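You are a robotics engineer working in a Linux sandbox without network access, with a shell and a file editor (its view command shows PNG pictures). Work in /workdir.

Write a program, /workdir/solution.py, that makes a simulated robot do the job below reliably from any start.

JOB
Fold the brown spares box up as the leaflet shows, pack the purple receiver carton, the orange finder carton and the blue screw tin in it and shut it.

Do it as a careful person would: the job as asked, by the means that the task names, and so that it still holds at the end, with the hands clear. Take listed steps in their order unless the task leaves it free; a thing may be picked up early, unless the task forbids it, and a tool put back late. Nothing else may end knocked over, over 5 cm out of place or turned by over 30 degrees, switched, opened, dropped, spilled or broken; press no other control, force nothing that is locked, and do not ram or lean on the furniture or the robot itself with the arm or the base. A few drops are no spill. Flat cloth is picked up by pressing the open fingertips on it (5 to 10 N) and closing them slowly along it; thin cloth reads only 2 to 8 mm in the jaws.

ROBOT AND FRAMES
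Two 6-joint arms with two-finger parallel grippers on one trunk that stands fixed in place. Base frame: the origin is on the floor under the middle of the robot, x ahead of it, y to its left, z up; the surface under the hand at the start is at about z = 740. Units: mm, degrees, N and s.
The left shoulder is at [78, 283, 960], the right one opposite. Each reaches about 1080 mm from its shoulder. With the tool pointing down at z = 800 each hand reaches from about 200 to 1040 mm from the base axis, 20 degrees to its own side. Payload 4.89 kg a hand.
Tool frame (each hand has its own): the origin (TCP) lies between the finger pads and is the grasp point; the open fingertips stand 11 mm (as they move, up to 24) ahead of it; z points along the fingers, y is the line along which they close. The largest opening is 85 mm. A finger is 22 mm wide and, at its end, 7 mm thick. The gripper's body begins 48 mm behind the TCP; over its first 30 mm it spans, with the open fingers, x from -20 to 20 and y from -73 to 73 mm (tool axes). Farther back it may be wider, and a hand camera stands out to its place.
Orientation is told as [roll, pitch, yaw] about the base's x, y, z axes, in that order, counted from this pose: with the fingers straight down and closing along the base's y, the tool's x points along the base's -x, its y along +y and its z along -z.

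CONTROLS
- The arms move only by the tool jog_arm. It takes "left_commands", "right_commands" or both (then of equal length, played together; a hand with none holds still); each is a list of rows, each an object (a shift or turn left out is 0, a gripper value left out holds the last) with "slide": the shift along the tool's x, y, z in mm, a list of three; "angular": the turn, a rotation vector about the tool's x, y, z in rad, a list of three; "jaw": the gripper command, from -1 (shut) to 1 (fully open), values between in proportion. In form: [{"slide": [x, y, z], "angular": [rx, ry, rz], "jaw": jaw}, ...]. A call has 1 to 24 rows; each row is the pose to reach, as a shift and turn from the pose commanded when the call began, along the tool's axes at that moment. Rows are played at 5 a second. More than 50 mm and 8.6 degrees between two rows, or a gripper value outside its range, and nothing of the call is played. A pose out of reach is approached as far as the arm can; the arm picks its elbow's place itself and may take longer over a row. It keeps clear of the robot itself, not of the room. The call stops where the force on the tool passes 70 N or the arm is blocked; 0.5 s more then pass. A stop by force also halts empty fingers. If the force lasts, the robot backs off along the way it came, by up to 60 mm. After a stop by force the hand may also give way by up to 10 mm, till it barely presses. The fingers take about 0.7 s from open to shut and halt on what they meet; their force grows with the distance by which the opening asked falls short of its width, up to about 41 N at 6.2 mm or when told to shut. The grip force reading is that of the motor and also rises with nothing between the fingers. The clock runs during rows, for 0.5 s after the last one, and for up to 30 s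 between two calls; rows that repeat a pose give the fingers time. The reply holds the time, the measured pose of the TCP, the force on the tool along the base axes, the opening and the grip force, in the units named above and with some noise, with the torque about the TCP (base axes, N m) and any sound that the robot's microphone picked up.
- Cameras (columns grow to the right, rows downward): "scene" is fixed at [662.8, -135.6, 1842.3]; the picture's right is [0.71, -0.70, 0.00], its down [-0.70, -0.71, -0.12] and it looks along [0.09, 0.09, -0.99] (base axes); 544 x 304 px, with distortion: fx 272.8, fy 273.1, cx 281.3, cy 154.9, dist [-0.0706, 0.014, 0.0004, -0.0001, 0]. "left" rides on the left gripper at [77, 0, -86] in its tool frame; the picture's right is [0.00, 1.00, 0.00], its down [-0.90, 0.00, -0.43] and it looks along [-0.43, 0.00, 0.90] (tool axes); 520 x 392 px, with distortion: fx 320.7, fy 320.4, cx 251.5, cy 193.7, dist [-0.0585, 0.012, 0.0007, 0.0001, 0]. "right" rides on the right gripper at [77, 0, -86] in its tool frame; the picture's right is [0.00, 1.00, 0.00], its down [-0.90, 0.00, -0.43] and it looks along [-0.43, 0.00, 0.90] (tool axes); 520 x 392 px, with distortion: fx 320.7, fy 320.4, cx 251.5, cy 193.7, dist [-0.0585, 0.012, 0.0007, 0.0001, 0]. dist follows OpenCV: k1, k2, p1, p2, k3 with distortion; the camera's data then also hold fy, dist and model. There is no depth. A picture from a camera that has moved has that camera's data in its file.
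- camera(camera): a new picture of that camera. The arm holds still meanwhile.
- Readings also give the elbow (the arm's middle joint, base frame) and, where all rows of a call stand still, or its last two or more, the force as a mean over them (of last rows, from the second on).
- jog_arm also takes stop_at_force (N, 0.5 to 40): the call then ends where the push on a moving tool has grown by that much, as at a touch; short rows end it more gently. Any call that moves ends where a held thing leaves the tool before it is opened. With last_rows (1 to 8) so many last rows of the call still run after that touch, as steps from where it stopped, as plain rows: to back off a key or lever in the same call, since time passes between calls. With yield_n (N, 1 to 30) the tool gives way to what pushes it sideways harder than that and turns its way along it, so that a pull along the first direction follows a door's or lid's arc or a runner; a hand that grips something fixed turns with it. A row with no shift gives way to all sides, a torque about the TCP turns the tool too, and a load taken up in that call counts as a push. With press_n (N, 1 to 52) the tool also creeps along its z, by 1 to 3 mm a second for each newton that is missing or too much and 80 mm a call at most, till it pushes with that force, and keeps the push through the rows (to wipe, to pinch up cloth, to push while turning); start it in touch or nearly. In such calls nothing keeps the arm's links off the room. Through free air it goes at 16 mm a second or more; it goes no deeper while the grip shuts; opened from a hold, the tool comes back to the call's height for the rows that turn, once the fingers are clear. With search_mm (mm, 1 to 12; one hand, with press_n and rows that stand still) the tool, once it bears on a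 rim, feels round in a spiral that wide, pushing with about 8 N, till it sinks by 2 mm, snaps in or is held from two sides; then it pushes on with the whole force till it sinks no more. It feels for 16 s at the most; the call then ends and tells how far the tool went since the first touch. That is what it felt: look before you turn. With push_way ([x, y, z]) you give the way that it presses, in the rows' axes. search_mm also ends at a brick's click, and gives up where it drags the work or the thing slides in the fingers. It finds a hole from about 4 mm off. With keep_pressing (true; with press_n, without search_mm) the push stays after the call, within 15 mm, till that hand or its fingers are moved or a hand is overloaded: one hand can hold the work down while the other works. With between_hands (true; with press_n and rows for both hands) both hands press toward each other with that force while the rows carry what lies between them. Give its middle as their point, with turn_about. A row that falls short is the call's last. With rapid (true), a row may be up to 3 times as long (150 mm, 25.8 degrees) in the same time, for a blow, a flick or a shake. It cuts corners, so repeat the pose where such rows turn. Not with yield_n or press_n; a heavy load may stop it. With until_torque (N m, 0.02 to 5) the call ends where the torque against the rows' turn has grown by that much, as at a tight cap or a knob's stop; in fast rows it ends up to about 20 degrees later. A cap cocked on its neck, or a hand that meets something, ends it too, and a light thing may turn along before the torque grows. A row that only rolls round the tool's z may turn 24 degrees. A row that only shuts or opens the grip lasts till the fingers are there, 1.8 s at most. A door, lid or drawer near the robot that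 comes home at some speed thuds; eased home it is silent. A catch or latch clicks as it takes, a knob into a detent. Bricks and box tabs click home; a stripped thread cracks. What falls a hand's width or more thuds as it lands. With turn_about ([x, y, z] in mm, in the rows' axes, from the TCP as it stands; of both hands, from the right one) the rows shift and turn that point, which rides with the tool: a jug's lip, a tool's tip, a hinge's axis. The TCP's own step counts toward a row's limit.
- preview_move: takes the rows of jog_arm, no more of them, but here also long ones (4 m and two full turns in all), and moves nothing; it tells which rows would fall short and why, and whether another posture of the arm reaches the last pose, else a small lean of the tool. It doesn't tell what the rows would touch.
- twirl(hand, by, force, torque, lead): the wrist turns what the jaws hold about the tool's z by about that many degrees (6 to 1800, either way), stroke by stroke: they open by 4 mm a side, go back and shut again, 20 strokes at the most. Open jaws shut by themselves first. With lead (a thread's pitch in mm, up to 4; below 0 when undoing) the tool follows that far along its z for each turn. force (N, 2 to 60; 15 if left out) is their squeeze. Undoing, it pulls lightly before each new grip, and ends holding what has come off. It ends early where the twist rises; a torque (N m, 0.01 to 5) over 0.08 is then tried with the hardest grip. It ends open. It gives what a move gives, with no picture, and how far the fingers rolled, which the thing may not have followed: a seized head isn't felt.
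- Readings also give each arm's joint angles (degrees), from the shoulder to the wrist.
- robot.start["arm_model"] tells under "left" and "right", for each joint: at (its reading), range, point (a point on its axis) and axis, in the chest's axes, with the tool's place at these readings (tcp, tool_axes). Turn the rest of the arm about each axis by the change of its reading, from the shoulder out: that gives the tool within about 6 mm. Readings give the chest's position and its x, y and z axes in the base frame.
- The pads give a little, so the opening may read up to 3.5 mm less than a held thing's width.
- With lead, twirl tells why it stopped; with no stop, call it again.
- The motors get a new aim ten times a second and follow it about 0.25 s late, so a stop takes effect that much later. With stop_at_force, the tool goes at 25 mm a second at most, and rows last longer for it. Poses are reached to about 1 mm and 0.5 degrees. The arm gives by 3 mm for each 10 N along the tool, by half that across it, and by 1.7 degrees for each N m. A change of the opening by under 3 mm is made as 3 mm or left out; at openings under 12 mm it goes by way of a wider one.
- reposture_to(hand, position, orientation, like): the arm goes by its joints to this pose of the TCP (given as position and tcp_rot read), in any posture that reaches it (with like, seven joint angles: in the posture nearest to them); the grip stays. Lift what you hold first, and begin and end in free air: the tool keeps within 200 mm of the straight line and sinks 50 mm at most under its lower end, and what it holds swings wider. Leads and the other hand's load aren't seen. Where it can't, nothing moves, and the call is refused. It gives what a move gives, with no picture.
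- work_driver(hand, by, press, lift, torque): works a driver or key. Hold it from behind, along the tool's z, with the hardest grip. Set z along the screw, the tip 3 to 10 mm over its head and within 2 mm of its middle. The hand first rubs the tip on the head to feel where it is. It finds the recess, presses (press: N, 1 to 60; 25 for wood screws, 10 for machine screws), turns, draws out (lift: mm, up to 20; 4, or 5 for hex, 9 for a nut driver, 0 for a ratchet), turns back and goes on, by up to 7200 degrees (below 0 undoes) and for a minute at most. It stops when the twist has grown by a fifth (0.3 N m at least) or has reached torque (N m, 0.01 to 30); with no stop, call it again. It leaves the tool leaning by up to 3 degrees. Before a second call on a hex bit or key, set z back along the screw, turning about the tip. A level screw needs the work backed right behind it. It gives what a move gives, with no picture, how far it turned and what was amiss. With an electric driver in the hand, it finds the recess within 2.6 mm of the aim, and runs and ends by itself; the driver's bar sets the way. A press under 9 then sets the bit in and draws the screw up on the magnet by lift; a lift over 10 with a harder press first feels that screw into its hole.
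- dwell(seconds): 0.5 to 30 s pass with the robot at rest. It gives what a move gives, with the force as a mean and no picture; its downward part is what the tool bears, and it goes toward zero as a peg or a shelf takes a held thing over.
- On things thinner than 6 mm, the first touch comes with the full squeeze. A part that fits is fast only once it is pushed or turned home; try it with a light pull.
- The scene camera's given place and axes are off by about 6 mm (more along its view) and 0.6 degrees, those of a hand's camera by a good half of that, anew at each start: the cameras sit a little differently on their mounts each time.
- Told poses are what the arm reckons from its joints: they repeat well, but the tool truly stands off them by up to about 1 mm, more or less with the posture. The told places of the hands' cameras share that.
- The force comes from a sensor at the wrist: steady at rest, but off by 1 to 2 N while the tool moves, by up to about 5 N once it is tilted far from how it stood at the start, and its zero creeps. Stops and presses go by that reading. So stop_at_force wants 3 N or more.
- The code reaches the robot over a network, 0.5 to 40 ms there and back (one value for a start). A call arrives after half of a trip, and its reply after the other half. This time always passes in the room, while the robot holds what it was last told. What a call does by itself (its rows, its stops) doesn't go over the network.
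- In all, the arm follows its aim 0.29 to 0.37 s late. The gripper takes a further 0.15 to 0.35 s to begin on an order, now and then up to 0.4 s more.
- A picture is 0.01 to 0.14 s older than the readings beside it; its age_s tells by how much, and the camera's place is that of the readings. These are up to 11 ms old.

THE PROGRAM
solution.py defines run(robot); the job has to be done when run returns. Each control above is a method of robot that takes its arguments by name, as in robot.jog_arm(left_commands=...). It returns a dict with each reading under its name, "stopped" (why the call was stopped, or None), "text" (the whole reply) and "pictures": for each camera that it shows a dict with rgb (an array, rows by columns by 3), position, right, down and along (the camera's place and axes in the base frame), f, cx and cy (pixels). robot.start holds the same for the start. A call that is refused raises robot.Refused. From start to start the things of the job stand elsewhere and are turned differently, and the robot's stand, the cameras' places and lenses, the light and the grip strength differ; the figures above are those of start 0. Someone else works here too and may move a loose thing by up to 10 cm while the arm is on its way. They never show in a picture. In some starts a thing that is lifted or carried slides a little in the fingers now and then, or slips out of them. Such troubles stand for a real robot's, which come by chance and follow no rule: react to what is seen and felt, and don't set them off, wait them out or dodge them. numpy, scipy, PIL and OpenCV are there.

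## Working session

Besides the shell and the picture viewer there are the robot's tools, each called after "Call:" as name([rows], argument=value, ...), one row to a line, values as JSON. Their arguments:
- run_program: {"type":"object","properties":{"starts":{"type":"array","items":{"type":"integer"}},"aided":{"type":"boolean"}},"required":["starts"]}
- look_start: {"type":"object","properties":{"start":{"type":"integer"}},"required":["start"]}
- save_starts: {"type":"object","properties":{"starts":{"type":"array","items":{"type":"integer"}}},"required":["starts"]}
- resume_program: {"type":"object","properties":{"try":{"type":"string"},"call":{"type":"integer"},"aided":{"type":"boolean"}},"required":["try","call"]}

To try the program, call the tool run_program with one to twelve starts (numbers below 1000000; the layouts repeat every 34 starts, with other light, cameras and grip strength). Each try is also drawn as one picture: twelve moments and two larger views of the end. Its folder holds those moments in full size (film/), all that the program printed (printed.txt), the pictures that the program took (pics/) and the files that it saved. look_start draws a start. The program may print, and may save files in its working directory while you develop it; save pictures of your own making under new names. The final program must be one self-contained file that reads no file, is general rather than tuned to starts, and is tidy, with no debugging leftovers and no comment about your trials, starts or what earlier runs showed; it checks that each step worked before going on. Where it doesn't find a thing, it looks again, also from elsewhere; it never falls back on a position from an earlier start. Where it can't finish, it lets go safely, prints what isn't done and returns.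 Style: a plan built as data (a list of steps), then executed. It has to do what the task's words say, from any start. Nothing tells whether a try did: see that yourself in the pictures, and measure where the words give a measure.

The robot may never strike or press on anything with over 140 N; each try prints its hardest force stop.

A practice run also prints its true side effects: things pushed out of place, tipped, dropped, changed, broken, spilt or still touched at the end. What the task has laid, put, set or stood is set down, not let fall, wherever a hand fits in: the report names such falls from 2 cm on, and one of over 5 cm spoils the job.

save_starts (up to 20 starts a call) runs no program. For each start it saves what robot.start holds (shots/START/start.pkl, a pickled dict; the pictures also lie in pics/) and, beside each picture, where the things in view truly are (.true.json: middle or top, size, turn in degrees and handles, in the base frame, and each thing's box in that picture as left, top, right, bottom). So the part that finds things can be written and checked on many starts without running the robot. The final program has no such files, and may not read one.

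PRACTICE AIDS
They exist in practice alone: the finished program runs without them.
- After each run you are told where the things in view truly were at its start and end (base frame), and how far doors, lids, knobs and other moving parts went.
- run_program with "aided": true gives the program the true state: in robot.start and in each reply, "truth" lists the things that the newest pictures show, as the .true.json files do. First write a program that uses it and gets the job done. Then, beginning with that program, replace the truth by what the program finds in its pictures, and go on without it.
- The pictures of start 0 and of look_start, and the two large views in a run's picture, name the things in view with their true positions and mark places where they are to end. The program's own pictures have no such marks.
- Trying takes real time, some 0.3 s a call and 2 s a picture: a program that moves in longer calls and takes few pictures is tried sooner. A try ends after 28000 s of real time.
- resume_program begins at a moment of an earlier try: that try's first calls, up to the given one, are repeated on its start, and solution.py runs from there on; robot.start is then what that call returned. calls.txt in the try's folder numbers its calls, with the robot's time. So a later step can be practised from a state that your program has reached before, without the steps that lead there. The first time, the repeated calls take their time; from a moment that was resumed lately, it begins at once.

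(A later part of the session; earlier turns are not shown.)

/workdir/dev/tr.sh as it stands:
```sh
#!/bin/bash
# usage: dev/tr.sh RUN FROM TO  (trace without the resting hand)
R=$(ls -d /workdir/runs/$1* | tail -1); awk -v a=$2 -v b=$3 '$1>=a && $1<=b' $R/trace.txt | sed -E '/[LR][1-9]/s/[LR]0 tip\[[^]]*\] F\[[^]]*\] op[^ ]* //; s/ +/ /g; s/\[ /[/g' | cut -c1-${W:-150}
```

```bash
cd /workdir && sed -n 420,680p src/60_steps.py; cat src/70_plan.py
```

```text
        arc = [grip.placed(fold('back', a)) for a in np.linspace(0, state['back'], 10)]
        first, last = grip.opened(36), arc[-1].opened(30)
        return [first.shifted(-first.axes[:, 2] * 65), first, *arc, last, last.shifted(-last.axes[:, 2] * 65)]

    def demand(self, bench, state):
        variants = [(cost, lean, s, facing) for cost, lean in ((0, 18), (4, 0), (4, 35))
                    for s in SIGNS for facing in SIGNS]
        return Demand(for_both({variant: self.way(state, variant) for variant in variants}),
                      [{**state, 'tilted': tilted} for tilted in (True, False)])

    def perform(self, bench, eyes, hand, variant):
        if not bench.state['tilted']:
            return
        way = self.way(bench.state, variant)
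        self.approach(bench, hand, way)
        pinch_wall(bench.arms, hand, way[1].placed(bench.box))
        self.follow(bench, hand, way[3:-2] + way[-3:-2] * 2)
        self.follow(bench, hand, way[-2:-1] * 4)
        self.follow(bench, hand, way[-1:], step=20)

    def worked(self, state):
        return not state['tilted'] and self.rests_on.worked(state)


def behind_lid(state):
    """A shut fingertip's way from behind the raised lid up to where the back wall stands upright."""
    reach = FLAP_Y + CARD / 2 - WALL_Y
    _, back, top = box_points(state).max(0) + 12
    arc = [vec(0, WALL_Y + reach * cosd(a) + 1.5, reach * sind(a) - 30) for a in np.linspace(14, 90, 12)]
    arc = [point for point in arc if point[1] < back]
    start = vec(0, back, max(12, arc[0][2] - 15))
    return [corner(point, EY) for point in [vec(0, back, top + 5), start] + arc]


def on_lid(along, lid):
    return panel_frames({'back': 90, 'lid': lid})['lid'](vec(0, LID_Y + along, 0))


def on_flap(along, lid, flap):
    return panel_frames({'back': 90, 'lid': lid, 'flap': flap})['flap'](vec(0, FLAP_Y + along, 0))


class Shut(Step):
    """One hand pushes the lid over and then backs the box. The other tucks the flap in with its front fingertip
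    and pushes the lid down with the rear one."""

    label = 'shut the lid'
    outcome = {'back': 88, 'lid': 91, 'flap': 86, 'left wing': 90, 'right wing': 90}
    mishaps = [{'back': back, 'lid': lid, 'flap': 56} for back, lid in ((45, 10), (50, 40))]
    scans = {'lid': (0, 100), 'back': (20, 94)}
    target = vec(0, 0, 30)
    over = [corner(on_lid(121 - max(0, a - 20) * 0.16, a), EY, max(0, a - 20) * 0.44) for a in range(5, 71, 5)]
    backstop = corner(vec(0, WALL_Y + 1.5, 38), EY, 20)
    off_rim, aside = holding_pose(*RIM_HOLD).shifted(vec(0, -62, 17)), vec(0, -40, 25)

    @staticmethod
    def ajar(state):
        """Whether the flap already rests on the front wall."""
        return state['back'] + state['lid'] > 155

    def tuck(self, state, facing):
        stroke = [(71, min(state['flap'], 65), 0, 38, 34), (70, 70, 1, 38, 34), (70, 85, 2, 40, 38),
                  (70, 100, 3, 40, 42), (72, 104, 4, 40, 42), (75, 104, 4, 38, 42), (77.5, 102, 4, 36, 42)]
        if self.ajar(state):
            stroke = [(73, 88, -3, 40, 42), (73, 106, 4, 40, 42), (75, 106, 4, 38, 42), (77.5, 104, 4, 36, 42)]
        return [front_pad(facing, *(on_flap(22, lid, flap) + EY * push)[1:], lean, opening)
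                for lid, flap, push, lean, opening in stroke]

    def demand(self, bench, state):
        duets = {}
        for facing in SIGNS:
            tuck = self.tuck(state, facing)
            home = front_pad(facing, -75, 57, -8, 54)
            duets[0, facing] = [(self.backstop, pose) for pose in (tuck[0], tuck[-1], home)]
        if self.ajar(state):
            way = [self.backstop.shifted(UP * 50), self.backstop]
            return Demand(for_both(dict.fromkeys(duets, way)), [state], duets=duets)
        for facing in SIGNS:
            first = self.tuck(state, facing)[0]
            duets[0, facing] += [(self.over[-1], pose) for pose in (self.off_rim, first.shifted(self.aside), first)]
        return Demand(for_both(dict.fromkeys(duets, behind_lid(state) + self.over[:10])),
                      [state, {**state, 'back': 90}], [RIM_HOLD], 20, duets)

    def push_over(self, bench, hand, first):
        """Brings the lid down to where the other hand, which lets go of the rim meanwhile, takes the flap."""
        arms, helper = bench.arms, OTHER[hand]
        way = behind_lid(bench.state) + self.over[:10]
        self.approach(bench, hand, way)
        self.follow(bench, hand, way[1:])
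        bench.holder = bench.hold_key = None
        arms.lift_off(helper, 16)
        self.follow(bench, helper, [self.off_rim], step=25)
        self.follow(bench, hand, self.over[10:])
        arms.glide(helper, *arms.swing(helper, arms.aim[helper], first.shifted(self.aside).placed(bench.box)))
        self.follow(bench, helper, [first], step=15)
        self.follow(bench, hand, [self.over[-1].shifted(vec(0, 8, 20)), self.backstop.shifted(vec(0, 14, 50))])

    def perform(self, bench, eyes, hand, variant):
        arms, helper, facing = bench.arms, OTHER[hand], variant[1]
        tuck = self.tuck(bench.state, facing)
        if self.ajar(bench.state):
            self.approach(bench, helper, [tuck[0].shifted(self.aside), tuck[0]])
            self.follow(bench, helper, tuck[:1], step=15)
            bench.travel(hand, self.backstop.shifted(vec(0, 14, 50)).placed(bench.box), park=False)
        else:
            self.push_over(bench, hand, tuck[0])
        self.follow(bench, hand, [self.backstop.shifted(vec(0, 14, 0))])
        self.follow(bench, hand, [self.backstop], step=5)
        for pose in tuck[1:]:
            self.follow(bench, helper, [pose] * 2, step=5)
        y, z = on_flap(22, 77.5, 102)[1:] + (4, 0)
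        if not arms.touch(helper, front_pad(facing, y, z, 12, 42).placed(bench.box), 9, 2):
            self.follow(bench, helper, [front_pad(facing, y - 12, z - 2, 12, 54)] * 3)
            arms.touch(helper, front_pad(facing, -75, 57.5, -8, 54).placed(bench.box), 12, 2)
            arms.wait(12)
        up = arms.aim[helper].opened(54).shifted(bench.box.axes @ vec(0, -4, 50))
        arms.glide(helper, up, step=15)
        self.follow(bench, hand, [self.backstop.shifted(vec(0, 20, 0)), self.backstop.shifted(vec(0, 20, 70))], step=15)
        arms.wait(5)

    def check(self, bench, eyes, hand):
        near = np.sign(bench.box.local(bench.arms.shoulder[hand])[0])
        self.eye = vec(near * 170, -30, 330)
        return super().check(bench, eyes, hand)

    def worked(self, state):
        return state['back'] > 80 and state['back'] + state['lid'] > 174


class Pack(Step):
    """Takes a thing across its width and sets it down on the floor of the box."""

    def __init__(self, item, x, y, yaw):
        self.item, self.label = item, f'pack the {item.name}'
        self.seat = Frame(turn(UP, yaw), (x, y, CARD))

    def grip(self, variant, spare=22):
        lean, towards, facing = variant[0] * 2, variant[1], variant[2]
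        return Pose(UP * (3 + FINGER_HALF_WIDTH * sind(lean)), leaning(facing * EX, towards * EX, lean),
                    self.item.size[1] + spare)

    def picks(self, bench, hand, variant):
        """The poses in which this hand can take the item in this variant, best first, each with the arm's posture."""
        things, state = bench.things(but=self.item), bench.items[self.item]
        in_box = (abs(bench.box.local(place_of(state).origin)[:2]) < (SIDE_X, WALL_Y)).all()
        grip = self.grip(variant, 12).shifted(UP * CARD) if in_box else self.grip(variant)
        seat = bench.arms.posture(hand, grip.placed(bench.box.then(self.seat)))
        turns = [(a, 0) for a in range(0, 360, 30)] if self.item.round else itertools.product((0, 180), (0, -15, 15))
        choices = []
        for turned, skew in turns:
            pose = grip.placed(place_of({**state, 'yaw': state['yaw'] + turned + skew}))
            low, high = bench.room_for(hand, [pose, pose.shifted(UP * 100)], things, margin=-4) or (None, None)
            if low and min(low.reserve, high.reserve) > 10:
                merit = min(low.reserve, high.reserve, 50) - abs(low.spin - seat.spin) / 10 - 4 * abs(skew)
                choices.append((merit, pose, low))
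        return [choice[1:] for choice in sorted(choices, key=lambda choice: -choice[0])]

    @staticmethod
    def walls(bench, state):
        """Points, in the box frame, on what stands up from the box's floor."""
        points = np.vstack([box_points(state), *bench.contents])
        return cKDTree(points[points[:, 2] > 2 * CARD])

    @staticmethod
    def first_clear(picks, walls, box):
        return next((pose for pose, arm in picks if gap_between(box.local(arm.centres), arm.radii, walls) > 0), None)

    def pick(self, bench, hand, variant):
        return self.first_clear(self.picks(bench, hand, variant), self.walls(bench, bench.state), bench.box)

    def demand(self, bench, state):
        ways, card, walls = {}, cKDTree(box_points(state)), self.walls(bench, state)
        for variant in itertools.product((0, 12, 20), SIGNS, SIGNS):
            pose = self.grip(variant, 10).placed(self.seat)
            if hand_gap(pose, card) > -2 and hand_gap(pose.shifted(UP * 65), card) > CARD_GAP:
                ways[variant] = [pose.shifted(UP * 65), pose]
        picks = {key: self.picks(bench, *key) for key in for_both(ways)}
        return Demand(for_both(ways), [state], allows=lambda key, box: self.first_clear(picks[key], walls, box))

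    def home_in(self, bench, eyes, hand, variant):
        """Hovers over the item until a picture shows it right under the hand."""
        item = self.item
        for _ in range(4):
            pick = self.pick(bench, hand, variant)
            if not pick:
                raise Trouble(f'the {item.name} is out of the {hand} hand\'s reach')
            bench.travel(hand, pick.shifted(UP * 100), [pick])
            picture, before = eyes.picture(hand), bench.items[item]
            place = eyes.find_item(item, picture, (before['x'], before['y']))
            if not place:
                raise Trouble(f'the {item.name} is not where it was')
            place['yaw'] = before['yaw'] + wrap(2 * (place['yaw'] - before['yaw'])) / 2
            fitted, match = item.body.fit([picture], place, reaches=(10, 5))
            bench.items[item] = fitted if match > 0.5 else place
            if norm((place_of(before).origin - place_of(place).origin)) < 20:
                return self.pick(bench, hand, variant) or pick
        raise Trouble(f'the {item.name} does not stay put')

    def take(self, bench, hand, pick):
        arms, item = bench.arms, self.item
        del bench.items[item]
        bench.travel(hand, pick.shifted(UP * 28))
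        if arms.touch(hand, pick, 6, 5):
            raise Trouble(f'the fingers come down on the {item.name}')
        arms.glide(hand, *[pick.opened(item.size[1] - 3)] * 5)
        if not arms.grips(hand):
            raise Trouble(f'the fingers do not find the {item.name}')
        arms.laden[hand] = True
        arms.glide(hand, arms.aim[hand].shifted(UP * 35), step=15)

    def set_down(self, bench, hand, pose):
        """Carries the item to the pose and lets go of it, unless something is in the way; tells whether it did."""
        arms, width = bench.arms, self.item.size[1]
        pose = pose.opened(width - 3)
        bench.travel(hand, pose.shifted(UP * 68), [pose])
        if not arms.grips(hand):
            raise Trouble(f'the {self.item.name} has slipped out')
        arms.touch(hand, pose.shifted(UP * -2.5), 4)
        if arms.aim[hand].tip[2] > pose.tip[2] + 14:
            arms.glide(hand, pose.shifted(UP * 68), step=15)
            return False
        arms.laden[hand] = False
        loose = arms.aim[hand].opened(width + 9)
        arms.glide(hand, *[loose] * 4)
        arms.glide(hand, loose.shifted(UP * 75), step=20)
        return True

    def perform(self, bench, eyes, hand, variant):
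        pick = self.home_in(bench, eyes, hand, variant)
        self.take(bench, hand, pick)
        if not self.set_down(bench, hand, self.grip(variant).placed(bench.box.then(self.seat))):
            self.set_down(bench, hand, pick)
            raise Trouble(f'something is in the way of the {self.item.name}')

    def check(self, bench, eyes, hand):
        """Looks into the box. The item has to lie clear of the lid's flaps, and at its seat if it can be moved."""
        item, middle = self.item, vec(0, -10, 0)
        for rise in (320, 380):
            picture = eyes.view_box(hand, middle, middle + UP * rise, ['floor'])
            eyes.measure(picture, {})
            place = eyes.find_item(item, picture, bench.box.origin, 110)
            if place:
                bench.items[item] = place
                break
        else:
            eyes.find_items([item])
        top = bench.box.local(place_of(bench.items[item])(item.points))
        within = abs(top[:, 0]).max() < 76 and -60 < top[:, 1].min() and top[:, 1].max() < 72
        seated = norm((top.mean(0) - self.seat.origin)[:2]) < 10
        if not within or (not seated and bench.cast(self.demand(bench, bench.state))):
            return False
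        del bench.items[item]
        bench.contents.append(top + UP * CARD)
        return True


# ---------------------------------------------------------------- the plan

ATTEMPTS = 5
PURPLE = Item('purple receiver carton', (62, 42, 18), hue=65)
ORANGE = Item('orange finder carton', (50, 36, 19), hue=-26, least=0.07)
TIN = Item('blue screw tin', (48, 48, 18), hue=116, round_=True)


def make_plan():
    """The stages in their order; the steps within a stage may be taken in any order."""
    inner_wall, back_wall = InnerWall(), BackWall()
    return [
        [side_wall(1), side_wall(-1)],
        [Ear(1, -1), Ear(1, 1), Ear(-1, 1), Ear(-1, -1)],
        [FrontWall()],
        [inner_wall],
        [Tabs(rests_on=inner_wall)],
        [back_wall],
        [lid_wing(1), lid_wing(-1), lid_flap()],
        [SetLevel(rests_on=back_wall)],
        [Pack(PURPLE, -35, -12, yaw=0)],
        [Pack(ORANGE, 39, -12, yaw=0)],
        [Pack(TIN, 0, 42, yaw=90)],
        [Shut()],
    ]


def slide_box(bench, hand, grip, way):
    """Draws the box along a way: by a wall if the grip is a shut one, else with the open fingertips pressed on it."""
    arms, path, pinched = bench.arms, [grip.placed(frame) for frame in way], grip.opening == 0
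    start = path[0].opened(36) if pinched else path[0]
    bench.let_go()
    bench.travel(hand, start.shifted(UP * 65), path)
    if pinched:
        pinch_wall(arms, hand, start)
    else:
        arms.touch(hand, start.shifted(UP * -6))
        arms.press(hand, 15)
    for pose, frame in zip(path[1:], way[1:]):
        if pinched:
            arms.glide(hand, pose, step=14)
        else:
            arms.press(hand, 15, [pose.at_height(arms.aim[hand].tip[2])], step=12)
        bench.state.update(x=frame.origin[0], y=frame.origin[1], yaw=frame.yaw)
    if pinched:
        arms.glide(hand, *[path[-1].opened(30)] * 4)
    arms.lift_off(hand, 70)


def move_box(bench, eyes, steps):
    """Slides the box to where the arms can do as many of the coming steps as possible, a flat one just far enough.

    Tells whether there is such a place."""
    walls = [s for s in SIGNS if bench.state[NAMED_SIDE[s] + ' side'] > 75]
    grips = [wall_grip(bench.state, s, facing) for s in walls for facing in SIGNS]
    if not walls:
        grips = [Pose(vec(0, y, CARD), leaning(level(x)), 60) for y in (60, 0, 130) for x in (0, 90, 180, 270)]
    state, demands = dict(bench.state), []
    for step in steps if walls else steps[:1]:
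        demands.append(step.demand(bench, state))
        state.update(step.outcome)
    choice = next(filter(None, (bench.better_place(demands, grips, *search) for search in SEARCHES)), None)
    if not choice:
        return False
    try:
        slide_box(bench, *choice)
    except Trouble as trouble:
        print(f'move the box: {trouble}')
        bench.free_hands()
    eyes.look(choice[0])
    return True


def choose(bench, eyes, stage, later):
    """The step of this stage that the arms can do best, with its option; the box is moved if there is none."""
    for _ in range(ATTEMPTS):
        demands = {step: step.demand(bench, bench.state) for step in stage}
        options = {step: bench.cast(demand) for step, demand in demands.items()}
        possible = [step for step in stage if options[step]]
        if possible:
            step = max(possible, key=lambda step: options[step][0])
            return step, demands[step], options[step]
        if not move_box(bench, eyes, stage + later):
            break
    raise Trouble('there is no place on the table where the arms can go on with the box')


def attempt(bench, eyes, step, demand, option):
    """Does a step once, and tells whether it worked."""
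    _, hand, variant, key = option
    try:
        if (bench.holder, bench.hold_key) != (key and OTHER[hand], key):
            planned = dict(bench.state)
            bench.let_go()
            if key:
                bench.hold(OTHER[hand], key, demand.holds[key].placed(bench.box), demand.force)
            eyes.look(hand, step.target)
            if apart(bench.state, planned) > 12:
                bench.let_go()
                return False
        step.perform(bench, eyes, hand, variant)
    except Trouble as trouble:
        print(f'{step.label}: {trouble}')
        bench.free_hands()
    return step.check(bench, eyes, hand)


def execute(bench, eyes, plan):
    """Works through the plan and strikes out each step once it is seen to be done."""
    failures = collections.Counter()
    while plan:
        step, demand, option = choose(bench, eyes, plan[0], sum(plan[1:], []))
        if attempt(bench, eyes, step, demand, option):
            print(f'done: {step.label}')
            plan[0].remove(step)
            if not plan[0]:
                plan.pop(0)
        else:
            failures[step] += 1
            if failures[step] == ATTEMPTS:
                raise Trouble(f'cannot {step.label}')
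            if step.rests_on and not step.rests_on.worked(bench.state):
                plan.insert(0, [step.rests_on])
            elif failures[step] == ATTEMPTS - 2:
                move_box(bench, eyes, sum(plan, []))


def run(robot):
    bench, plan = Bench(robot), make_plan()
    eyes = Eyes(bench, [PURPLE, ORANGE, TIN])
    try:
        eyes.survey()
        execute(bench, eyes, plan)
        print('The box is folded, packed and shut.')
    except (Trouble, robot.Refused) as trouble:
        print(f'Stopped: {trouble}. Not done: ' + '; '.join(step.label for stage in plan for step in stage))
    with contextlib.suppress(Trouble, robot.Refused):
        bench.free_hands()
```

```bash
cd /workdir && cat src/20_motion.py src/45_eyes.py
```

```text
# ---------------------------------------------------------------- moving

ROW_MM, ROW_DEGREES, ROWS_A_CALL = 45.0, 8.0, 24


def in_steps(start, goals, step=ROW_MM):
    """Poses along straight lines through the goals, no farther apart than a row may be."""
    poses = []
    for goal in goals:
        twist = Rotation.from_matrix(start.axes.T @ goal.axes).as_rotvec()
        count = max(1, math.ceil(norm(goal.tip - start.tip) / step), math.ceil(norm(goal.tcp - start.tcp) / ROW_MM),
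                    math.ceil(math.degrees(norm(twist)) / ROW_DEGREES))
        for k in np.arange(1, count + 1) / count:
            poses.append(Pose(start.tip + (goal.tip - start.tip) * k,
                              start.axes @ Rotation.from_rotvec(twist * k).as_matrix(),
                              start.opening + (goal.opening - start.opening) * k))
        start = goal
    return poses


class Arms:
    """Plays poses on the robot and keeps the latest readings."""

    def __init__(self, robot):
        self.robot, self.reply = robot, robot.start
        model, chest = robot.start['arm_model'], vec(*robot.start['chest position'])
        self.shoulder = {hand: chest + model[hand]['point'][0] for hand in HANDS}
        self.aim = {hand: self.measured(hand) for hand in HANDS}
        self.laden = {hand: False for hand in HANDS}

    def measured(self, hand):
        axes = Rotation.from_euler('xyz', self.reply[hand + '_tcp_rot'], degrees=True).as_matrix() @ FINGERS_DOWN
        opening = min(WIDEST, max(0.0, self.reply[hand + '_opening']))
        return Pose(self.reply[hand + '_position'] + axes[:, 2] * tip_ahead(opening), axes, opening)

    def force(self, hand):
        return vec(*self.reply.get(hand + '_mean force', self.reply.get(hand + '_wrist_force')))

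    def grips(self, hand):
        """Whether there is something between the fingers."""
        return self.reply[hand + '_opening'] > 20 and self.reply[hand + '_grasp_force'] > 1.5

    def posture(self, hand, pose=None):
        return Posture(self.shoulder[hand], pose or self.aim[hand])

    def play(self, hand, poses, **options):
        """Plays the poses, one a row. Returns False if the hand was stopped on the way.

        Card that slides off the fingertips also ends a call; that is no reason to stop unless a load was held."""
        if min(pose.tip[2] for pose in poses) < TABLE - 25:
            raise Trouble('a planned pose lies under the table top')
        while poses:
            start, rows = self.aim[hand], []
            for pose in poses[:ROWS_A_CALL]:
                row = {'slide': (start.axes.T @ (pose.tcp - start.tcp)).tolist(),
                       'angular': Rotation.from_matrix(start.axes.T @ pose.axes).as_rotvec().tolist()}
                if not self.laden[hand]:
                    row['jaw'] = min(1.0, 2 * pose.opening / WIDEST - 1)
                rows.append(row)
            self.reply = self.robot.jog_arm(**{hand + '_commands': rows}, **options)
            self.aim[hand] = pose
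            if not self.reply['stopped'] and 'out of reach' not in self.reply['text']:
                poses = poses[ROWS_A_CALL:]
                continue
            self.resume_from_readings(hand)
            slid_off = re.search(r'row (\d+).*held thing left', self.reply['stopped'] or '')
            if self.laden[hand] or not slid_off:
                return False
            poses = in_steps(self.aim[hand], poses[int(slid_off[1]):] or poses[-1:])
        return True

    def resume_from_readings(self, hand):
        now, opening = self.measured(hand), self.aim[hand].opening
        self.aim[hand] = Pose(now.tcp + now.axes[:, 2] * tip_ahead(opening), now.axes, opening)

    def glide(self, hand, *goals, step=ROW_MM):
        if not self.play(hand, in_steps(self.aim[hand], goals, step)):
            raise Trouble(f'the {hand} hand was stopped on its way ({self.reply["stopped"] or "out of reach"})')

    def touch(self, hand, goal, force=4.0, step=4.0):
        """Moves towards the goal until the hand meets something; tells whether it did."""
        return not self.play(hand, in_steps(self.aim[hand], [goal], step), stop_at_force=force)

    def press(self, hand, force, goals=(), step=ROW_MM, keep=False):
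        """Presses straight down, standing still or sliding through the goals."""
        here = self.aim[hand]
        poses = in_steps(here, goals, step) if goals else [here] * 8
        options = {'keep_pressing': True} if keep else {}
        return self.play(hand, poses, press_n=force, push_way=(here.axes.T @ -UP).tolist(), **options)

    def lift_off(self, hand, by):
        """Ends a press by rising, and takes up the hand's pose anew."""
        self.play(hand, in_steps(self.aim[hand], [self.aim[hand].shifted(UP * by)] * 3, 15))
        self.resume_from_readings(hand)

    def wait(self, seconds):
        self.reply = self.robot.dwell(seconds=seconds)

    def swing(self, hand, start, goal):
        """Poses along a straight line that keep the last joint between its start and its goal."""
        spins = [self.posture(hand, pose).spin for pose in (start, goal)]
        tilt = math.degrees(norm(goal.axes[:, 2] - start.axes[:, 2]))
        count = max(1, math.ceil(norm(goal.tip - start.tip) / (ROW_MM - 3)),
                    math.ceil(math.hypot(spins[1] - spins[0], tilt) / (ROW_DEGREES - 1)))
        poses, x = [], start.axes[:, 0]
        for k in np.arange(1, count + 1) / count:
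            z = unit(start.axes[:, 2] * (1 - k) + goal.axes[:, 2] * k)
            pose = Pose(start.tip * (1 - k) + goal.tip * k, tool_axes(z, x), start.opening * (1 - k) + goal.opening * k)
            pose.axes = turn(-z, spins[0] * (1 - k) + spins[1] * k - self.posture(hand, pose).spin) @ pose.axes
            poses.append(pose)
            x = pose.axes[:, 0]
        return poses


# ---------------------------------------------------------------- looking

STANDS = ((330, 400, 380), (640, 150, 400), (620, 480, 380))
CLEAR_VIEW = turn(EY, 14)


def visible_share(eye, axes, points, centres, radii):
    """The share of the points that a hand camera sees past these balls."""
    rays = points - eye
    length = np.linalg.norm(rays, axis=1)
    local = rays @ axes @ turn(EY, -25.5)
    in_frame = (abs(local[:, 0]) < 0.57 * local[:, 2]) & (abs(local[:, 1]) < 0.75 * local[:, 2])
    away = np.linalg.norm(centres - eye, axis=1)
    along = rays / length[:, None] @ (centres - eye).T
    between = (away > radii + 20) & (along > 0) & (along < length[:, None])
    hidden = between & (away ** 2 - along ** 2 < (radii + 4) ** 2)
    return float(np.mean(in_frame & ~hidden.any(1)))


class Eyes:
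    """Finds the things, and measures the box's place and folds."""

    def __init__(self, bench, items):
        self.bench, self.arms, self.items = bench, bench.arms, items
        self.mounts = {camera: np.zeros(8) for camera in MOUNT_SPREAD}

    def picture(self, camera):
        arms = self.arms
        if camera in HANDS:
            arms.play(camera, [arms.aim[camera]])
            if norm(arms.measured(camera).tcp - arms.aim[camera].tcp) > 1.5:
                arms.resume_from_readings(camera)
        data = arms.robot.camera(camera=camera)['pictures'][camera]
        return Picture(camera, data, self.mounts[camera], [arms.posture(hand, arms.measured(hand)) for hand in HANDS])

    def view(self, hand, target, eye, point_sets, facings=range(0, 360, 30)):
        """A picture from the hand's camera, from the place near the eye that shows the points best."""
        bench, arms = self.bench, self.arms
        other, things, card = arms.posture(OTHER[hand]), bench.things(), bench.card()
        spin = arms.posture(hand).spin
        shifts = [vec(0, 0, 0)] + [level(a) * r for r in (50, 120) for a in range(0, 360, 60)]
        choices = []
        for shift, rise, facing in itertools.product(shifts, (0, 70), facings):
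            at = eye + shift + UP * rise
            axes = tool_axes(target - at, level(facing)) @ CLEAR_VIEW
            pose = Pose(at + axes @ (UP * tip_ahead(0) - CAMERA_AT), axes)
            posture = arms.posture(hand, pose)
            centres, radii = posture.centres, posture.radii
            if posture.possible(5) and (bench.holder is None or posture.gap_to(other.centres, other.radii) > ARM_GAP) \
                    and min(gap_between(centres, radii, things), gap_between(centres, radii, card)) > 25:
                if bench.holder:
                    centres, radii = np.vstack([centres, other.centres]), np.hstack([radii, other.radii])
                seen = np.mean([visible_share(at, axes, points, centres, radii) for points in point_sets])
                choices.append((100 * seen - norm(shift) / 5 - rise / 12 - abs(posture.spin - spin) / 10, pose))
        for _, pose in sorted(choices, key=lambda choice: -choice[0])[:12]:
            if bench.holder is None or bench.route(hand, pose):
                bench.travel(hand, pose, [pose.shifted((target - pose.tip) * 0.6)])
                return self.picture(hand)
        raise Trouble(f'the {hand} hand finds no place to look from')

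    def overviews(self):
        """Pictures of the whole table, with the arms in one place after another."""
        bench, arms = self.bench, self.arms
        bench.let_go()
        for x, y, z in STANDS:
            for hand, s in sorted(HANDS.items(), key=lambda pair: -pair[1] * arms.aim[pair[0]].tip[1]):
                stand = Pose(vec(x, s * y, TABLE + z), leaning(level(180 - s * 20)))
                if bench.fixtures:
                    bench.travel(hand, stand)
                else:
                    arms.glide(hand, arms.aim[hand].opened(0).at_height(max(stand.tip[2], arms.aim[hand].tip[2])))
                    arms.glide(hand, *arms.swing(hand, arms.aim[hand], stand))
            for camera in MOUNT_SPREAD:
                yield self.picture(camera)

    # the box

    def find_box(self, picture, guesses=({},)):
        """Searches the whole table for the box, in each of the guessed shapes."""
        evidence, found = picture.colour(CARD_HUE), []
        for guess in guesses:
            state = {**self.bench.state, **guess}
            score, place = picture.search(evidence, box_marks(state), (700, 0), 550, 10, range(0, 360, 4))
            found.append((score, {**state, **place}))
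        score, state = max(found, key=lambda result: result[0])
        if score > 0.55:
            self.bench.state.update(BOX.fit([picture], state, reaches=(8, 4))[0])
        return score > 0.55

    def measure(self, picture, scans, guesses=({},)):
        """Updates the box's place, and the folds named in scans, from a picture; tells whether the model fits it."""
        results = []
        for guess in guesses:
            known = {**self.bench.state, **guess}
            _, place = picture.search(picture.colour(CARD_HUE), box_marks(known), (known['x'], known['y']), 140, 5,
                                      known['yaw'] + np.arange(-39, 40, 3))
            free = {name: 10 if name in scans else 1.5 for name in PANELS if name in scans or known[name]}
            starts = [BOX.fit([picture], state, reaches=(12,))[0] for state in (known, {**known, **place})]
            for state in starts[:1 if apart(*starts) < 3 else 2]:
                for name, (low, high) in scans.items():
                    state[name] = BOX.scan(picture, state, name, np.arange(low, high + 1, 2.0))
                results.append(BOX.fit([picture], state, free, reaches=(6, 3)))
                if scans:
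                    results.append(BOX.fit([picture], state, dict.fromkeys(free, 0.5), reaches=(6, 3)))
        state, match = max(results, key=lambda result: result[1])
        if match > 0.55:
            self.bench.state.update(state)
        return match > 0.55

    def view_box(self, hand, target, eye, names=()):
        box, state = self.bench.box, self.bench.state
        point_sets = [box(box_points(state)[::25])] + [box(box_points(state, [name])[::3]) for name in list(names)[:1]]
        return self.view(hand, box(target), box(eye), point_sets)

    def look(self, hand, target=None, eye=None, scans=None, guesses=({},)):
        """Measures the box with a hand's camera; if that fails, from higher up, and then after finding it anew."""
        scans, target = scans or {}, vec(0, 30, 0) if target is None else target
        eye = target + UP * 320 if eye is None else eye
        may_tip = self.bench.state['back'] > 5 and not self.bench.contents
        if may_tip:
            guesses = [{**guess, 'tilted': tilted} for guess in guesses for tilted in (False, True)]
        for attempt in range(3):
            if attempt == 1 and may_tip:
                guesses, scans = guesses + [{**guess, 'back': 14} for guess in guesses], {'back': (0, 80), **scans}
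            if attempt == 2 and not any(self.find_box(picture, guesses) for picture in self.overviews()):
                break
            if self.measure(self.view_box(hand, target, eye + UP * 70 * min(attempt, 1), scans), scans, guesses):
                return
        raise Trouble('the box is not where and as it should be')

    # the other things

    def unexplained(self, picture):
        """The part of a picture that neither the box nor the leaflet covers."""
        leaflet = [picture.project(points) for name, points in self.bench.fixtures.items() if name == 'leaflet']
        return (1 - BOX.cover(picture, self.bench.state)) * (1 - picture.cover(leaflet))

    def find_leaflet(self, picture):
        evidence = picture.colour(CARD_HUE, 0.04) * (1 - BOX.cover(picture, self.bench.state))
        score, place = picture.search(evidence, LEAFLET_MARKS, (750, 0), 750, 8, range(0, 360, 4))
        if score > 0.5:
            _, place = picture.search(cv2.GaussianBlur(evidence, (0, 0), 2.5), LEAFLET_MARKS, (place['x'], place['y']),
                                      30, 3, place['yaw'] + np.arange(-8, 9))
            self.bench.fixtures['leaflet'] = place_of(place)(LEAFLET_POINTS)
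        return score > 0.5

    def find_item(self, item, picture, near=None, span=130):
        """The item's place if the picture shows it, near the given point or anywhere on the table."""
        evidence = picture.colour(item.hue, item.least, picture.glare * self.unexplained(picture))
        if near is None:
            top = picture.cover([picture.project(self.table_points())])
            leaflet = picture.cover([picture.project(self.bench.fixtures['leaflet'])])
            score, place = picture.search(evidence * top * (1 - leaflet), item.marks, (650, 0), 600, 4, item.yaws)
        else:
            score, place = picture.search(evidence, item.marks, near, span, 2, item.yaws)
        return place if score > 0.6 else None

    def table_points(self):
        grid = on_grid((650, 0), 30, 20.0, TABLE).reshape(-1, 3)
        return grid[self.bench.inside_table(grid) > -20]

    def chart(self, picture):
        """Outlines the table and notes whatever else lies on it; tells whether the picture shows enough of it."""
        bench = self.bench
        grid = on_grid(bench.box.origin, 170, 4.0, TABLE)
        pixels, rest = picture.project(grid), self.unexplained(picture) * picture.open
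        bare = np.uint8(sample(picture.bare(0.62) * rest, pixels) > 0.6)
        bare = cv2.morphologyEx(bare, cv2.MORPH_OPEN, np.ones((4, 4)))
        blank = cv2.dilate(np.uint8(sample(BOX.cover(picture, bench.state), pixels) > 0.5), np.ones((7, 7)))
        labels = cv2.connectedComponents(bare | blank, connectivity=4)[1]
        top = (labels == labels[170, 170]) & (bare > 0)
        if top.sum() < 3000:
            return False
        bench.table = ConvexHull(grid[top][:, :2]).equations
        other = sample((1 - picture.bare()) * cv2.erode(rest, np.ones((5, 5))), pixels) > 0.8
        spots = grid[other & (bench.inside_table(grid) > 20)][::2]
        bench.fixtures['clutter'] = np.vstack([spots + UP * z for z in (5, 30, 55)])
        return True

    def calibrate(self, overview):
        """Finds how far the cameras are off, from views of the flat blank: high and low, and both ways round."""
        bench, pictures, match = self.bench, [overview], 0
        for height, y, hands in ((400, 60, HANDS), (200, 110, reversed(HANDS))):
            for hand, facing in itertools.product(hands, (0, 180)):
                target, card = bench.box(vec(0, y, 0)), bench.box(box_points({})[::25])
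                near, facings = card[cdist(card, [target])[:, 0] < height], bench.box.yaw + facing + vec(0, -30, 30)
                with contextlib.suppress(Trouble):
                    pictures.append(self.view(hand, target, target + UP * height, [near], facings))
                    if len(pictures) == 2:
                        self.measure(pictures[-1], {})
            state, match = BOX.fit(pictures, bench.state, mounts=self.mounts, reaches=(14, 9, 5, 3))
            bench.state.update(state)
        return match > 0.6

    def survey(self):
        """Finds the blank, the leaflet, the table and the things to pack, and calibrates the cameras."""
        bench = self.bench
        for _ in range(3):
            overview = next((picture for picture in self.overviews()
                             if self.find_box(picture) and self.find_leaflet(picture)), None)
            if overview is None:
                raise Trouble('the flat box and its leaflet are not to be seen')
            if self.calibrate(overview) and self.find_leaflet(overview) and self.chart(overview):
                break
        else:
            raise Trouble('the cameras do not agree on where the box lies')
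        self.find_items(self.items, [overview])
        clutter, places = bench.fixtures['clutter'], [(state['x'], state['y']) for state in bench.items.values()]
        bench.fixtures['clutter'] = clutter[cdist(clutter[:, :2], places).min(1) > 60]

    def find_items(self, items, pictures=()):
        missing = list(items)
        for picture in itertools.chain(pictures, self.overviews()):
            for item in list(missing):
                place = self.find_item(item, picture)
                if place:
                    self.bench.items[item] = place
                    missing.remove(item)
            if not missing:
                return
        raise Trouble(f'the {missing[0].name} is not to be seen')
```

```bash
cd /workdir && cat src/10_geometry.py; W=200 dev/tr.sh 074_start187 338 375
```

```text
import collections
import contextlib
import functools
import heapq
import itertools
import math
import re

import cv2
import numpy as np
from scipy.optimize import least_squares
from scipy.spatial import ConvexHull, cKDTree
from scipy.spatial.distance import cdist
from scipy.spatial.transform import Rotation


class Trouble(Exception):
    """A step cannot be done or did not work."""


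# ---------------------------------------------------------------- geometry

def vec(*values):
    return np.array(values, float)


EX, EY, UP = np.eye(3)
SIGNS = (1, -1)
TABLE = 740.0
FINGERS_DOWN = np.diag([-1.0, 1.0, -1.0])


def sind(angle):
    return math.sin(math.radians(angle))


def cosd(angle):
    return math.cos(math.radians(angle))


def wrap(angle):
    return (angle + 180) % 360 - 180


def heading(v):
    return math.degrees(math.atan2(v[1], v[0]))


def level(angle):
    """The horizontal unit vector with this heading."""
    return vec(cosd(angle), sind(angle), 0)


def norm(v):
    return math.sqrt(float(np.dot(v, v)))


def unit(v):
    return np.asarray(v, float) / norm(v)


def cross(a, b):
    return vec(a[1] * b[2] - a[2] * b[1], a[2] * b[0] - a[0] * b[2], a[0] * b[1] - a[1] * b[0])


def turn(axis, angle):
    x, y, z = unit(axis)
    k = np.array([[0, -z, y], [z, 0, -x], [-y, x, 0]])
    return np.eye(3) + sind(angle) * k + (1 - cosd(angle)) * k @ k


def tool_axes(z, x):
    """Tool axes with the fingers along z and the camera's side towards x."""
    z = unit(z)
    x = unit(x - z * np.dot(x, z))
    return np.column_stack([x, cross(z, x), z])


def leaning(x, towards=EX, lean=0.0):
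    """Fingers down, then the wrist leant by some degrees towards a horizontal direction."""
    return turn(cross(UP, towards), lean) @ tool_axes(-UP, x)


class Frame:
    """A rigid placement: turns local points into the parent's."""

    def __init__(self, axes=np.eye(3), origin=np.zeros(3)):
        self.axes, self.origin = axes, np.asarray(origin, float)

    def __call__(self, points):
        return np.asarray(points, float) @ self.axes.T + self.origin

    def local(self, points):
        return (np.asarray(points, float) - self.origin) @ self.axes

    def then(self, inner):
        return Frame(self.axes @ inner.axes, self(inner.origin))

    @property
    def yaw(self):
        return heading(self.axes[:, 0])


def place_of(state):
    """The frame of a thing that stands on the table."""
    return Frame(turn(UP, state['yaw']), (state['x'], state['y'], TABLE))


def apart(one, other):
    """About how far the parts of the box have moved between two places."""
    return math.hypot(one['x'] - other['x'], one['y'] - other['y']) + 2.5 * abs(wrap(one['yaw'] - other['yaw']))


# ---------------------------------------------------------------- the box
# Box frame: origin on the table under the middle of the floor panel, y towards the lid.

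CARD = 3.0
SIDE_X, WALL_Y, EAR_Y, WING_X = 86.5, 76.5, 73.4, 81.8
SIDE_H = 48.5
TOP_Y, INNER_Y, INNER_END = -124.5, -131.5, -177.0
LID_Y, FLAP_Y, FLAP_END, WING_END = 124.7, 267.8, 307.5, 121.8


def both_halves(half):
    return half + [(-x, y) for x, y in reversed(half)]


def make_panels():
    """name: (parent, point on the crease, folding axis, outline in the flat blank)"""
    panels = {
        'floor': (None, (0, 0), EX, both_halves([(SIDE_X, -WALL_Y), (SIDE_X, WALL_Y)])),
        'front': ('floor', (0, -WALL_Y), -EX, both_halves([(88, TOP_Y), (88, -WALL_Y)])),
        'top': ('front', (0, TOP_Y), -EX, both_halves([(83.5, INNER_Y), (83.5, TOP_Y)])),
        'inner': ('top', (0, INNER_Y), -EX, both_halves(
            [(29.5, INNER_END), (31.5, -180), (63, -180), (65, INNER_END), (81.5, INNER_END), (83.5, INNER_Y)])),
        'back': ('floor', (0, WALL_Y), EX, both_halves([(SIDE_X, WALL_Y), (SIDE_X, LID_Y)])),
        'lid': ('back', (0, LID_Y), EX, both_halves([(WING_X, LID_Y), (WING_X, FLAP_Y)])),
        'flap': ('lid', (0, FLAP_Y), EX, both_halves([(77, FLAP_Y), (65, FLAP_END)])),
    }
    for s, side in ((1, 'right'), (-1, 'left')):
        halves = {
            'side': ('floor', (SIDE_X, 0), -s * EY,
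                     [(SIDE_X, -EAR_Y), (135, -EAR_Y), (135, EAR_Y), (SIDE_X, EAR_Y)]),
            'front ear': (side + ' side', (111, -EAR_Y), -EX,
                          [(90, -EAR_Y), (90, -132.5), (123, -132.5), (133, -112), (133, -EAR_Y)]),
            'back ear': (side + ' side', (111, EAR_Y), EX,
                         [(90, EAR_Y), (133, EAR_Y), (133, 109), (123, 128.5), (90, 128.5)]),
            'wing': ('lid', (WING_X, 196), -s * EY,
                     [(WING_X, 131), (89, 132.5), (98, 138), (107, 148), (115, 161), (WING_END, 176),
                      (WING_END, 246), (WING_X, 261)]),
        }
        for name, (parent, (x, y), axis, outline) in halves.items():
            panels[side + ' ' + name] = (parent, (s * x, y), axis, [(s * u, v) for u, v in outline])
    return panels


PANELS = make_panels()
NAMED_SIDE = {1: 'right', -1: 'left'}


def fold(name, angle):
    """The turn about this panel's crease."""
    _, (x, y), axis, _ = PANELS[name]
    crease, axes = vec(x, y, CARD / 2), turn(axis, angle)
    return Frame(axes, crease - axes @ crease)


def panel_frames(folds):
    """For each panel, the placement that takes its flat coordinates into the box frame.

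    A tilted box rests on its back wall and lid, with its floor raised about the back wall's crease."""
    frames = {'floor': fold('back', -folds['back']) if folds.get('tilted') else Frame()}
    for name, (parent, *_) in PANELS.items():
        if parent:
            frames[name] = frames[parent].then(fold(name, folds.get(name, 0.0)))
    return frames


def along_outline(outline, spacing):
    points = []
    for a, b in zip(np.array(outline, float), np.roll(outline, -1, 0)):
        count = max(1, round(norm(b - a) / spacing))
        points += [a + (b - a) * k / count for k in range(count)]
    return np.array(points)


def panel_points(outline, spacing=9):
    polygon = np.float32(outline)
    low, high = polygon.min(0), polygon.max(0)
    grid = [(x, y) for x in np.arange(low[0], high[0], spacing) for y in np.arange(low[1], high[1], spacing)
            if cv2.pointPolygonTest(polygon, (float(x), float(y)), False) > 0]
    flat = np.vstack([along_outline(outline, spacing / 2), np.reshape(grid, (-1, 2))])
    return np.column_stack([flat, np.full(len(flat), CARD / 2)])


PANEL_POINTS = {name: panel_points(panel[3]) for name, panel in PANELS.items()}


def box_points(folds, names=PANELS):
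    frames = panel_frames(folds)
    return np.vstack([frames[name](PANEL_POINTS[name]) for name in names])


# ---------------------------------------------------------------- the arms

HANDS = {'left': 1, 'right': -1}
OTHER = {'left': 'right', 'right': 'left'}
UPPER_ARM, FOREARM, WRIST_OFFSET, WRIST_LINK, TOOL_LENGTH = 425.0, 392.2, 134.0, 100.0, 242.0
FINGER_HALF_WIDTH, SHUT_HALF_THICK, WIDEST = 11.0, 5.7, 85.0
CAMERA_AT, LIMB_BALLS = vec(77, 0, -86), 23
LOAD_BALLS = np.array([(x, y, -6) for x in (-21, 0, 21) for y in (-12, 12)])


def tip_ahead(opening):
    """How far the fingertips stand ahead of the TCP."""
    swing = 37.6 - (WIDEST - opening) / 2
    return 11 + 0.9 * (math.sqrt(57.15 ** 2 - swing ** 2) - 43.04)


class Pose:
    """A hand's pose, given by the point midway between its fingertips."""

    def __init__(self, tip, axes, opening=0.0):
        self.tip, self.axes, self.opening = np.asarray(tip, float), axes, opening

    @property
    def tcp(self):
        return self.tip - self.axes[:, 2] * tip_ahead(self.opening)

    def shifted(self, by):
        return Pose(self.tip + by, self.axes, self.opening)

    def at_height(self, z):
        return self.shifted(UP * (z - self.tip[2]))

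    def opened(self, opening):
        return Pose(self.tip, self.axes, opening)

    def placed(self, frame):
        return Pose(frame(self.tip), frame.axes @ self.axes, self.opening)


@functools.lru_cache(maxsize=None)
def hand_balls(opening):
    """Balls (x, y, z, radius) in the tool frame that cover the hand; the 12 of the pads come first."""
    tip, gap = tip_ahead(opening), opening / 2
    pads = [(x, s * (gap + 3.5), tip - back, 5.5) for s in SIGNS for x in (-6, 6) for back in (5.5, 18, 31)]
    links = []
    for s in SIGNS:
        knuckle, root = vec(0, s * (gap + 16), tip - 50), vec(0, s * 54, -60 - opening * 0.28)
        links += [(*(knuckle + (root - knuckle) * k), 14) for k in (0, 0.33, 0.67, 1)]
        links += [(x, s * (gap + 3), tip - 52, 10) for x in (-9, 9)]
    body = [(0, -16, -68, 22), (0, 16, -68, 22), (80, 0, -96, 21), (55, 0, -110, 12), (-48, 0, -100, 23)]
    body += [(0, 0, z, 44) for z in (-112, -145, -180, -220, -260)]
    return np.array(pads + links + body)


class Posture:
    """How an arm stands for a pose: its reserve of reach, its last joint, and balls that cover it, limbs last."""

    def __init__(self, shoulder, pose):
        s = np.sign(shoulder[1])
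        z = pose.axes[:, 2]
        wrist = pose.tcp - TOOL_LENGTH * z
        out = wrist - shoulder
        facing = heading(out) + s * math.degrees(math.asin(min(1, WRIST_OFFSET / norm(out[:2]))))
        ahead, aside = level(facing), level(facing + 90)
        self.link = unit(cross(z, aside))
        bend = wrist - WRIST_LINK * self.link
        end = bend + s * WRIST_OFFSET * aside
        span = norm(end - shoulder)
        self.reserve = min(UPPER_ARM + FOREARM - span, span - 230)
        self.spin = math.degrees(math.atan2(-z @ cross(self.link, -pose.axes[:, 0]), -self.link @ pose.axes[:, 0]))
        cosine = (UPPER_ARM ** 2 + span ** 2 - FOREARM ** 2) / (2 * UPPER_ARM * span)
        rise = math.atan2(end[2] - shoulder[2], (end - shoulder) @ ahead) + math.acos(min(1, cosine))
        elbow = shoulder + UPPER_ARM * (math.cos(rise) * ahead + math.sin(rise) * UP)
        limbs = ((bend - 20 * self.link, wrist, 4, 44), (end + 22 * s * aside, bend, 5, 44), (end, elbow, 8, 46),
                 (elbow - 138 * s * aside, shoulder - 138 * s * aside, 6, 62))
        hand = hand_balls(round(pose.opening))
        self.centres = np.vstack([hand[:, :3] @ pose.axes.T + pose.tcp]
                                 + [a + np.outer(np.arange(n) / (n - 1), b - a) for a, b, n, _ in limbs])
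        self.radii = np.concatenate([hand[:, 3]] + [np.full(n, r) for _, _, n, r in limbs])

    def possible(self, margin=0):
        return self.reserve > 6 + margin and abs(self.spin) < 166 - margin / 2

    def gap_to(self, centres, radii):
        return float((cdist(self.centres, centres) - radii - self.radii[:, None]).min())
338 790s R7 tip[-37.8 20.9 265. ] F[0.5 -0.6 0.4] op0.0/34 
339 791s R1 tip[-37.6 21. 264.7] F[0.4 -0.5 0.3] op0.0/34 
341 794s L12 tip[0.9 -64.5 90.8] F[-2.3 -0.7 -0.2] op0.0/34 
342 797s L10 tip[0.6 -63.9 59.1] F[-2.1 -1.2 0.7] op0.0/34 stop_=4.0 STOP 
343 799s L8 tip[0.1 -63.7 41.3] F[-1.6 1.3 7.9] op0.0/32 press=20 front=90 tilt=19
344 800s L3 tip[-0.1 -64.5 31.2] F[-1.4 -0.2 2.3] op0.0/34 press=20 keep_=True back=32 front=89 lbe=85 lid=-3 rbe=84 tilt=0 top=84
345 801s R1 tip[-36.5 31. 294.2] F[1.3 -1.4 -0.4] op0.0/34 inner=94 top=85
346 802s R1 tip[-36.5 31. 294.3] F[1.2 -1.5 -0.3] op0.0/34 inner=91 lid=-2 tilt=3 top=88
348 804s R2 tip[-36.8 30.9 364.9] F[0.5 -0.7 -0.1] op0.0/34 back=33 inner=89 tilt=4 top=90
349 805s R1 tip[-36.7 30.9 365. ] F[0.6 -0.6 -0.3] op0.0/33 tilt=3
351 807s L4 tip[-0.4 -38.4 47.5] F[-1.1 -0.5 -0.3] op0.0/34 back=34 tilt=0
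352 808s L1 tip[-0.2 -37.8 89.8] F[-1.2 -0.7 -0.1] op0.0/34 
353 808s L1 tip[-0.1 -64.6 89.8] F[-1.7 -1. 0. ] op0.0/34 
354 811s L10 tip[0. -64.2 53. ] F[-0.7 -0.5 0.1] op0.0/33 stop_=4.0 
355 813s L4 tip[0. -64.1 52.9] F[-0.8 -0.6 0.4] op13.9/0 
356 815s L5 tip[0.2 -114.4 102.2] F[-1.5 -1.1 -0.2] op13.9/0 
357 817s R6 tip[98.3 27.1 232.2] F[-0.2 1.3 -0.7] op0.0/33 
358 818s R1 tip[98.2 26.8 232.1] F[-0.4 1.1 -0.4] op0.0/34 
360 822s L1 tip[-0.4 -64.7 89.2] F[-1.7 -1.3 0.4] op0.0/34 
361 824s L10 tip[-0.3 -64.8 58.8] F[-1.9 -0.9 0.9] op0.0/32 stop_=4.0 STOP 
362 826s L8 tip[-0.1 -64. 58.4] F[-2.4 -0.1 17.1] op0.0/32 press=20 front=90 inner=88 top=91
363 828s L3 tip[-0.2 -64.4 58.4] F[-2. 0.7 20.1] op0.0/32 press=20 keep_=True inner=87 top=92
364 830s R6 tip[-36. 30.7 295.6] F[0.9 -0.8 -0.3] op0.0/34 rs=90
365 831s R1 tip[-36.3 30.7 296. ] F[0.8 -0.5 -0.2] op0.0/34 rbe=85
367 836s R21 tip[-0.3 265.5 155.5] F[-0.3 -0.5 0.2] op0.0/34 inner=86 top=93
368 841s R23 tip[-0.6 -2.2 123.4] F[0.9 0.3 0.6] op0.0/32 inner=85 lid=49 top=94
369 843s L4 tip[1.1 -65.1 65.3] F[-2. -0.8 -0.5] op0.0/34 front=89
370 844s L3 tip[-0.8 -126.4 76.2] F[-1.1 -0.6 0.3] op0.0/34 back=90
371 846s R4 tip[-0.3 -19.6 86.7] F[-1. -0.1 1.5] op0.0/32 lid=69
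372 849s L13 tip[-0.6 -103.1 119.7] F[-1.6 -1. -0.1] op34.0/0 
373 850s L4 tip[-0.8 -63.9 94.6] F[-1.2 -1.9 0.3] op34.0/0 flap=64 lid=70
374 853s R4 tip[-1.3 100.3 84.2] F[0. -1.3 0.3] op0.0/34 back=89 lbe=90 rbe=90
375 855s R2 tip[-1.1 101.5 34.2] F[0.8 -1. 0.9] op0.0/33 lid=71
```

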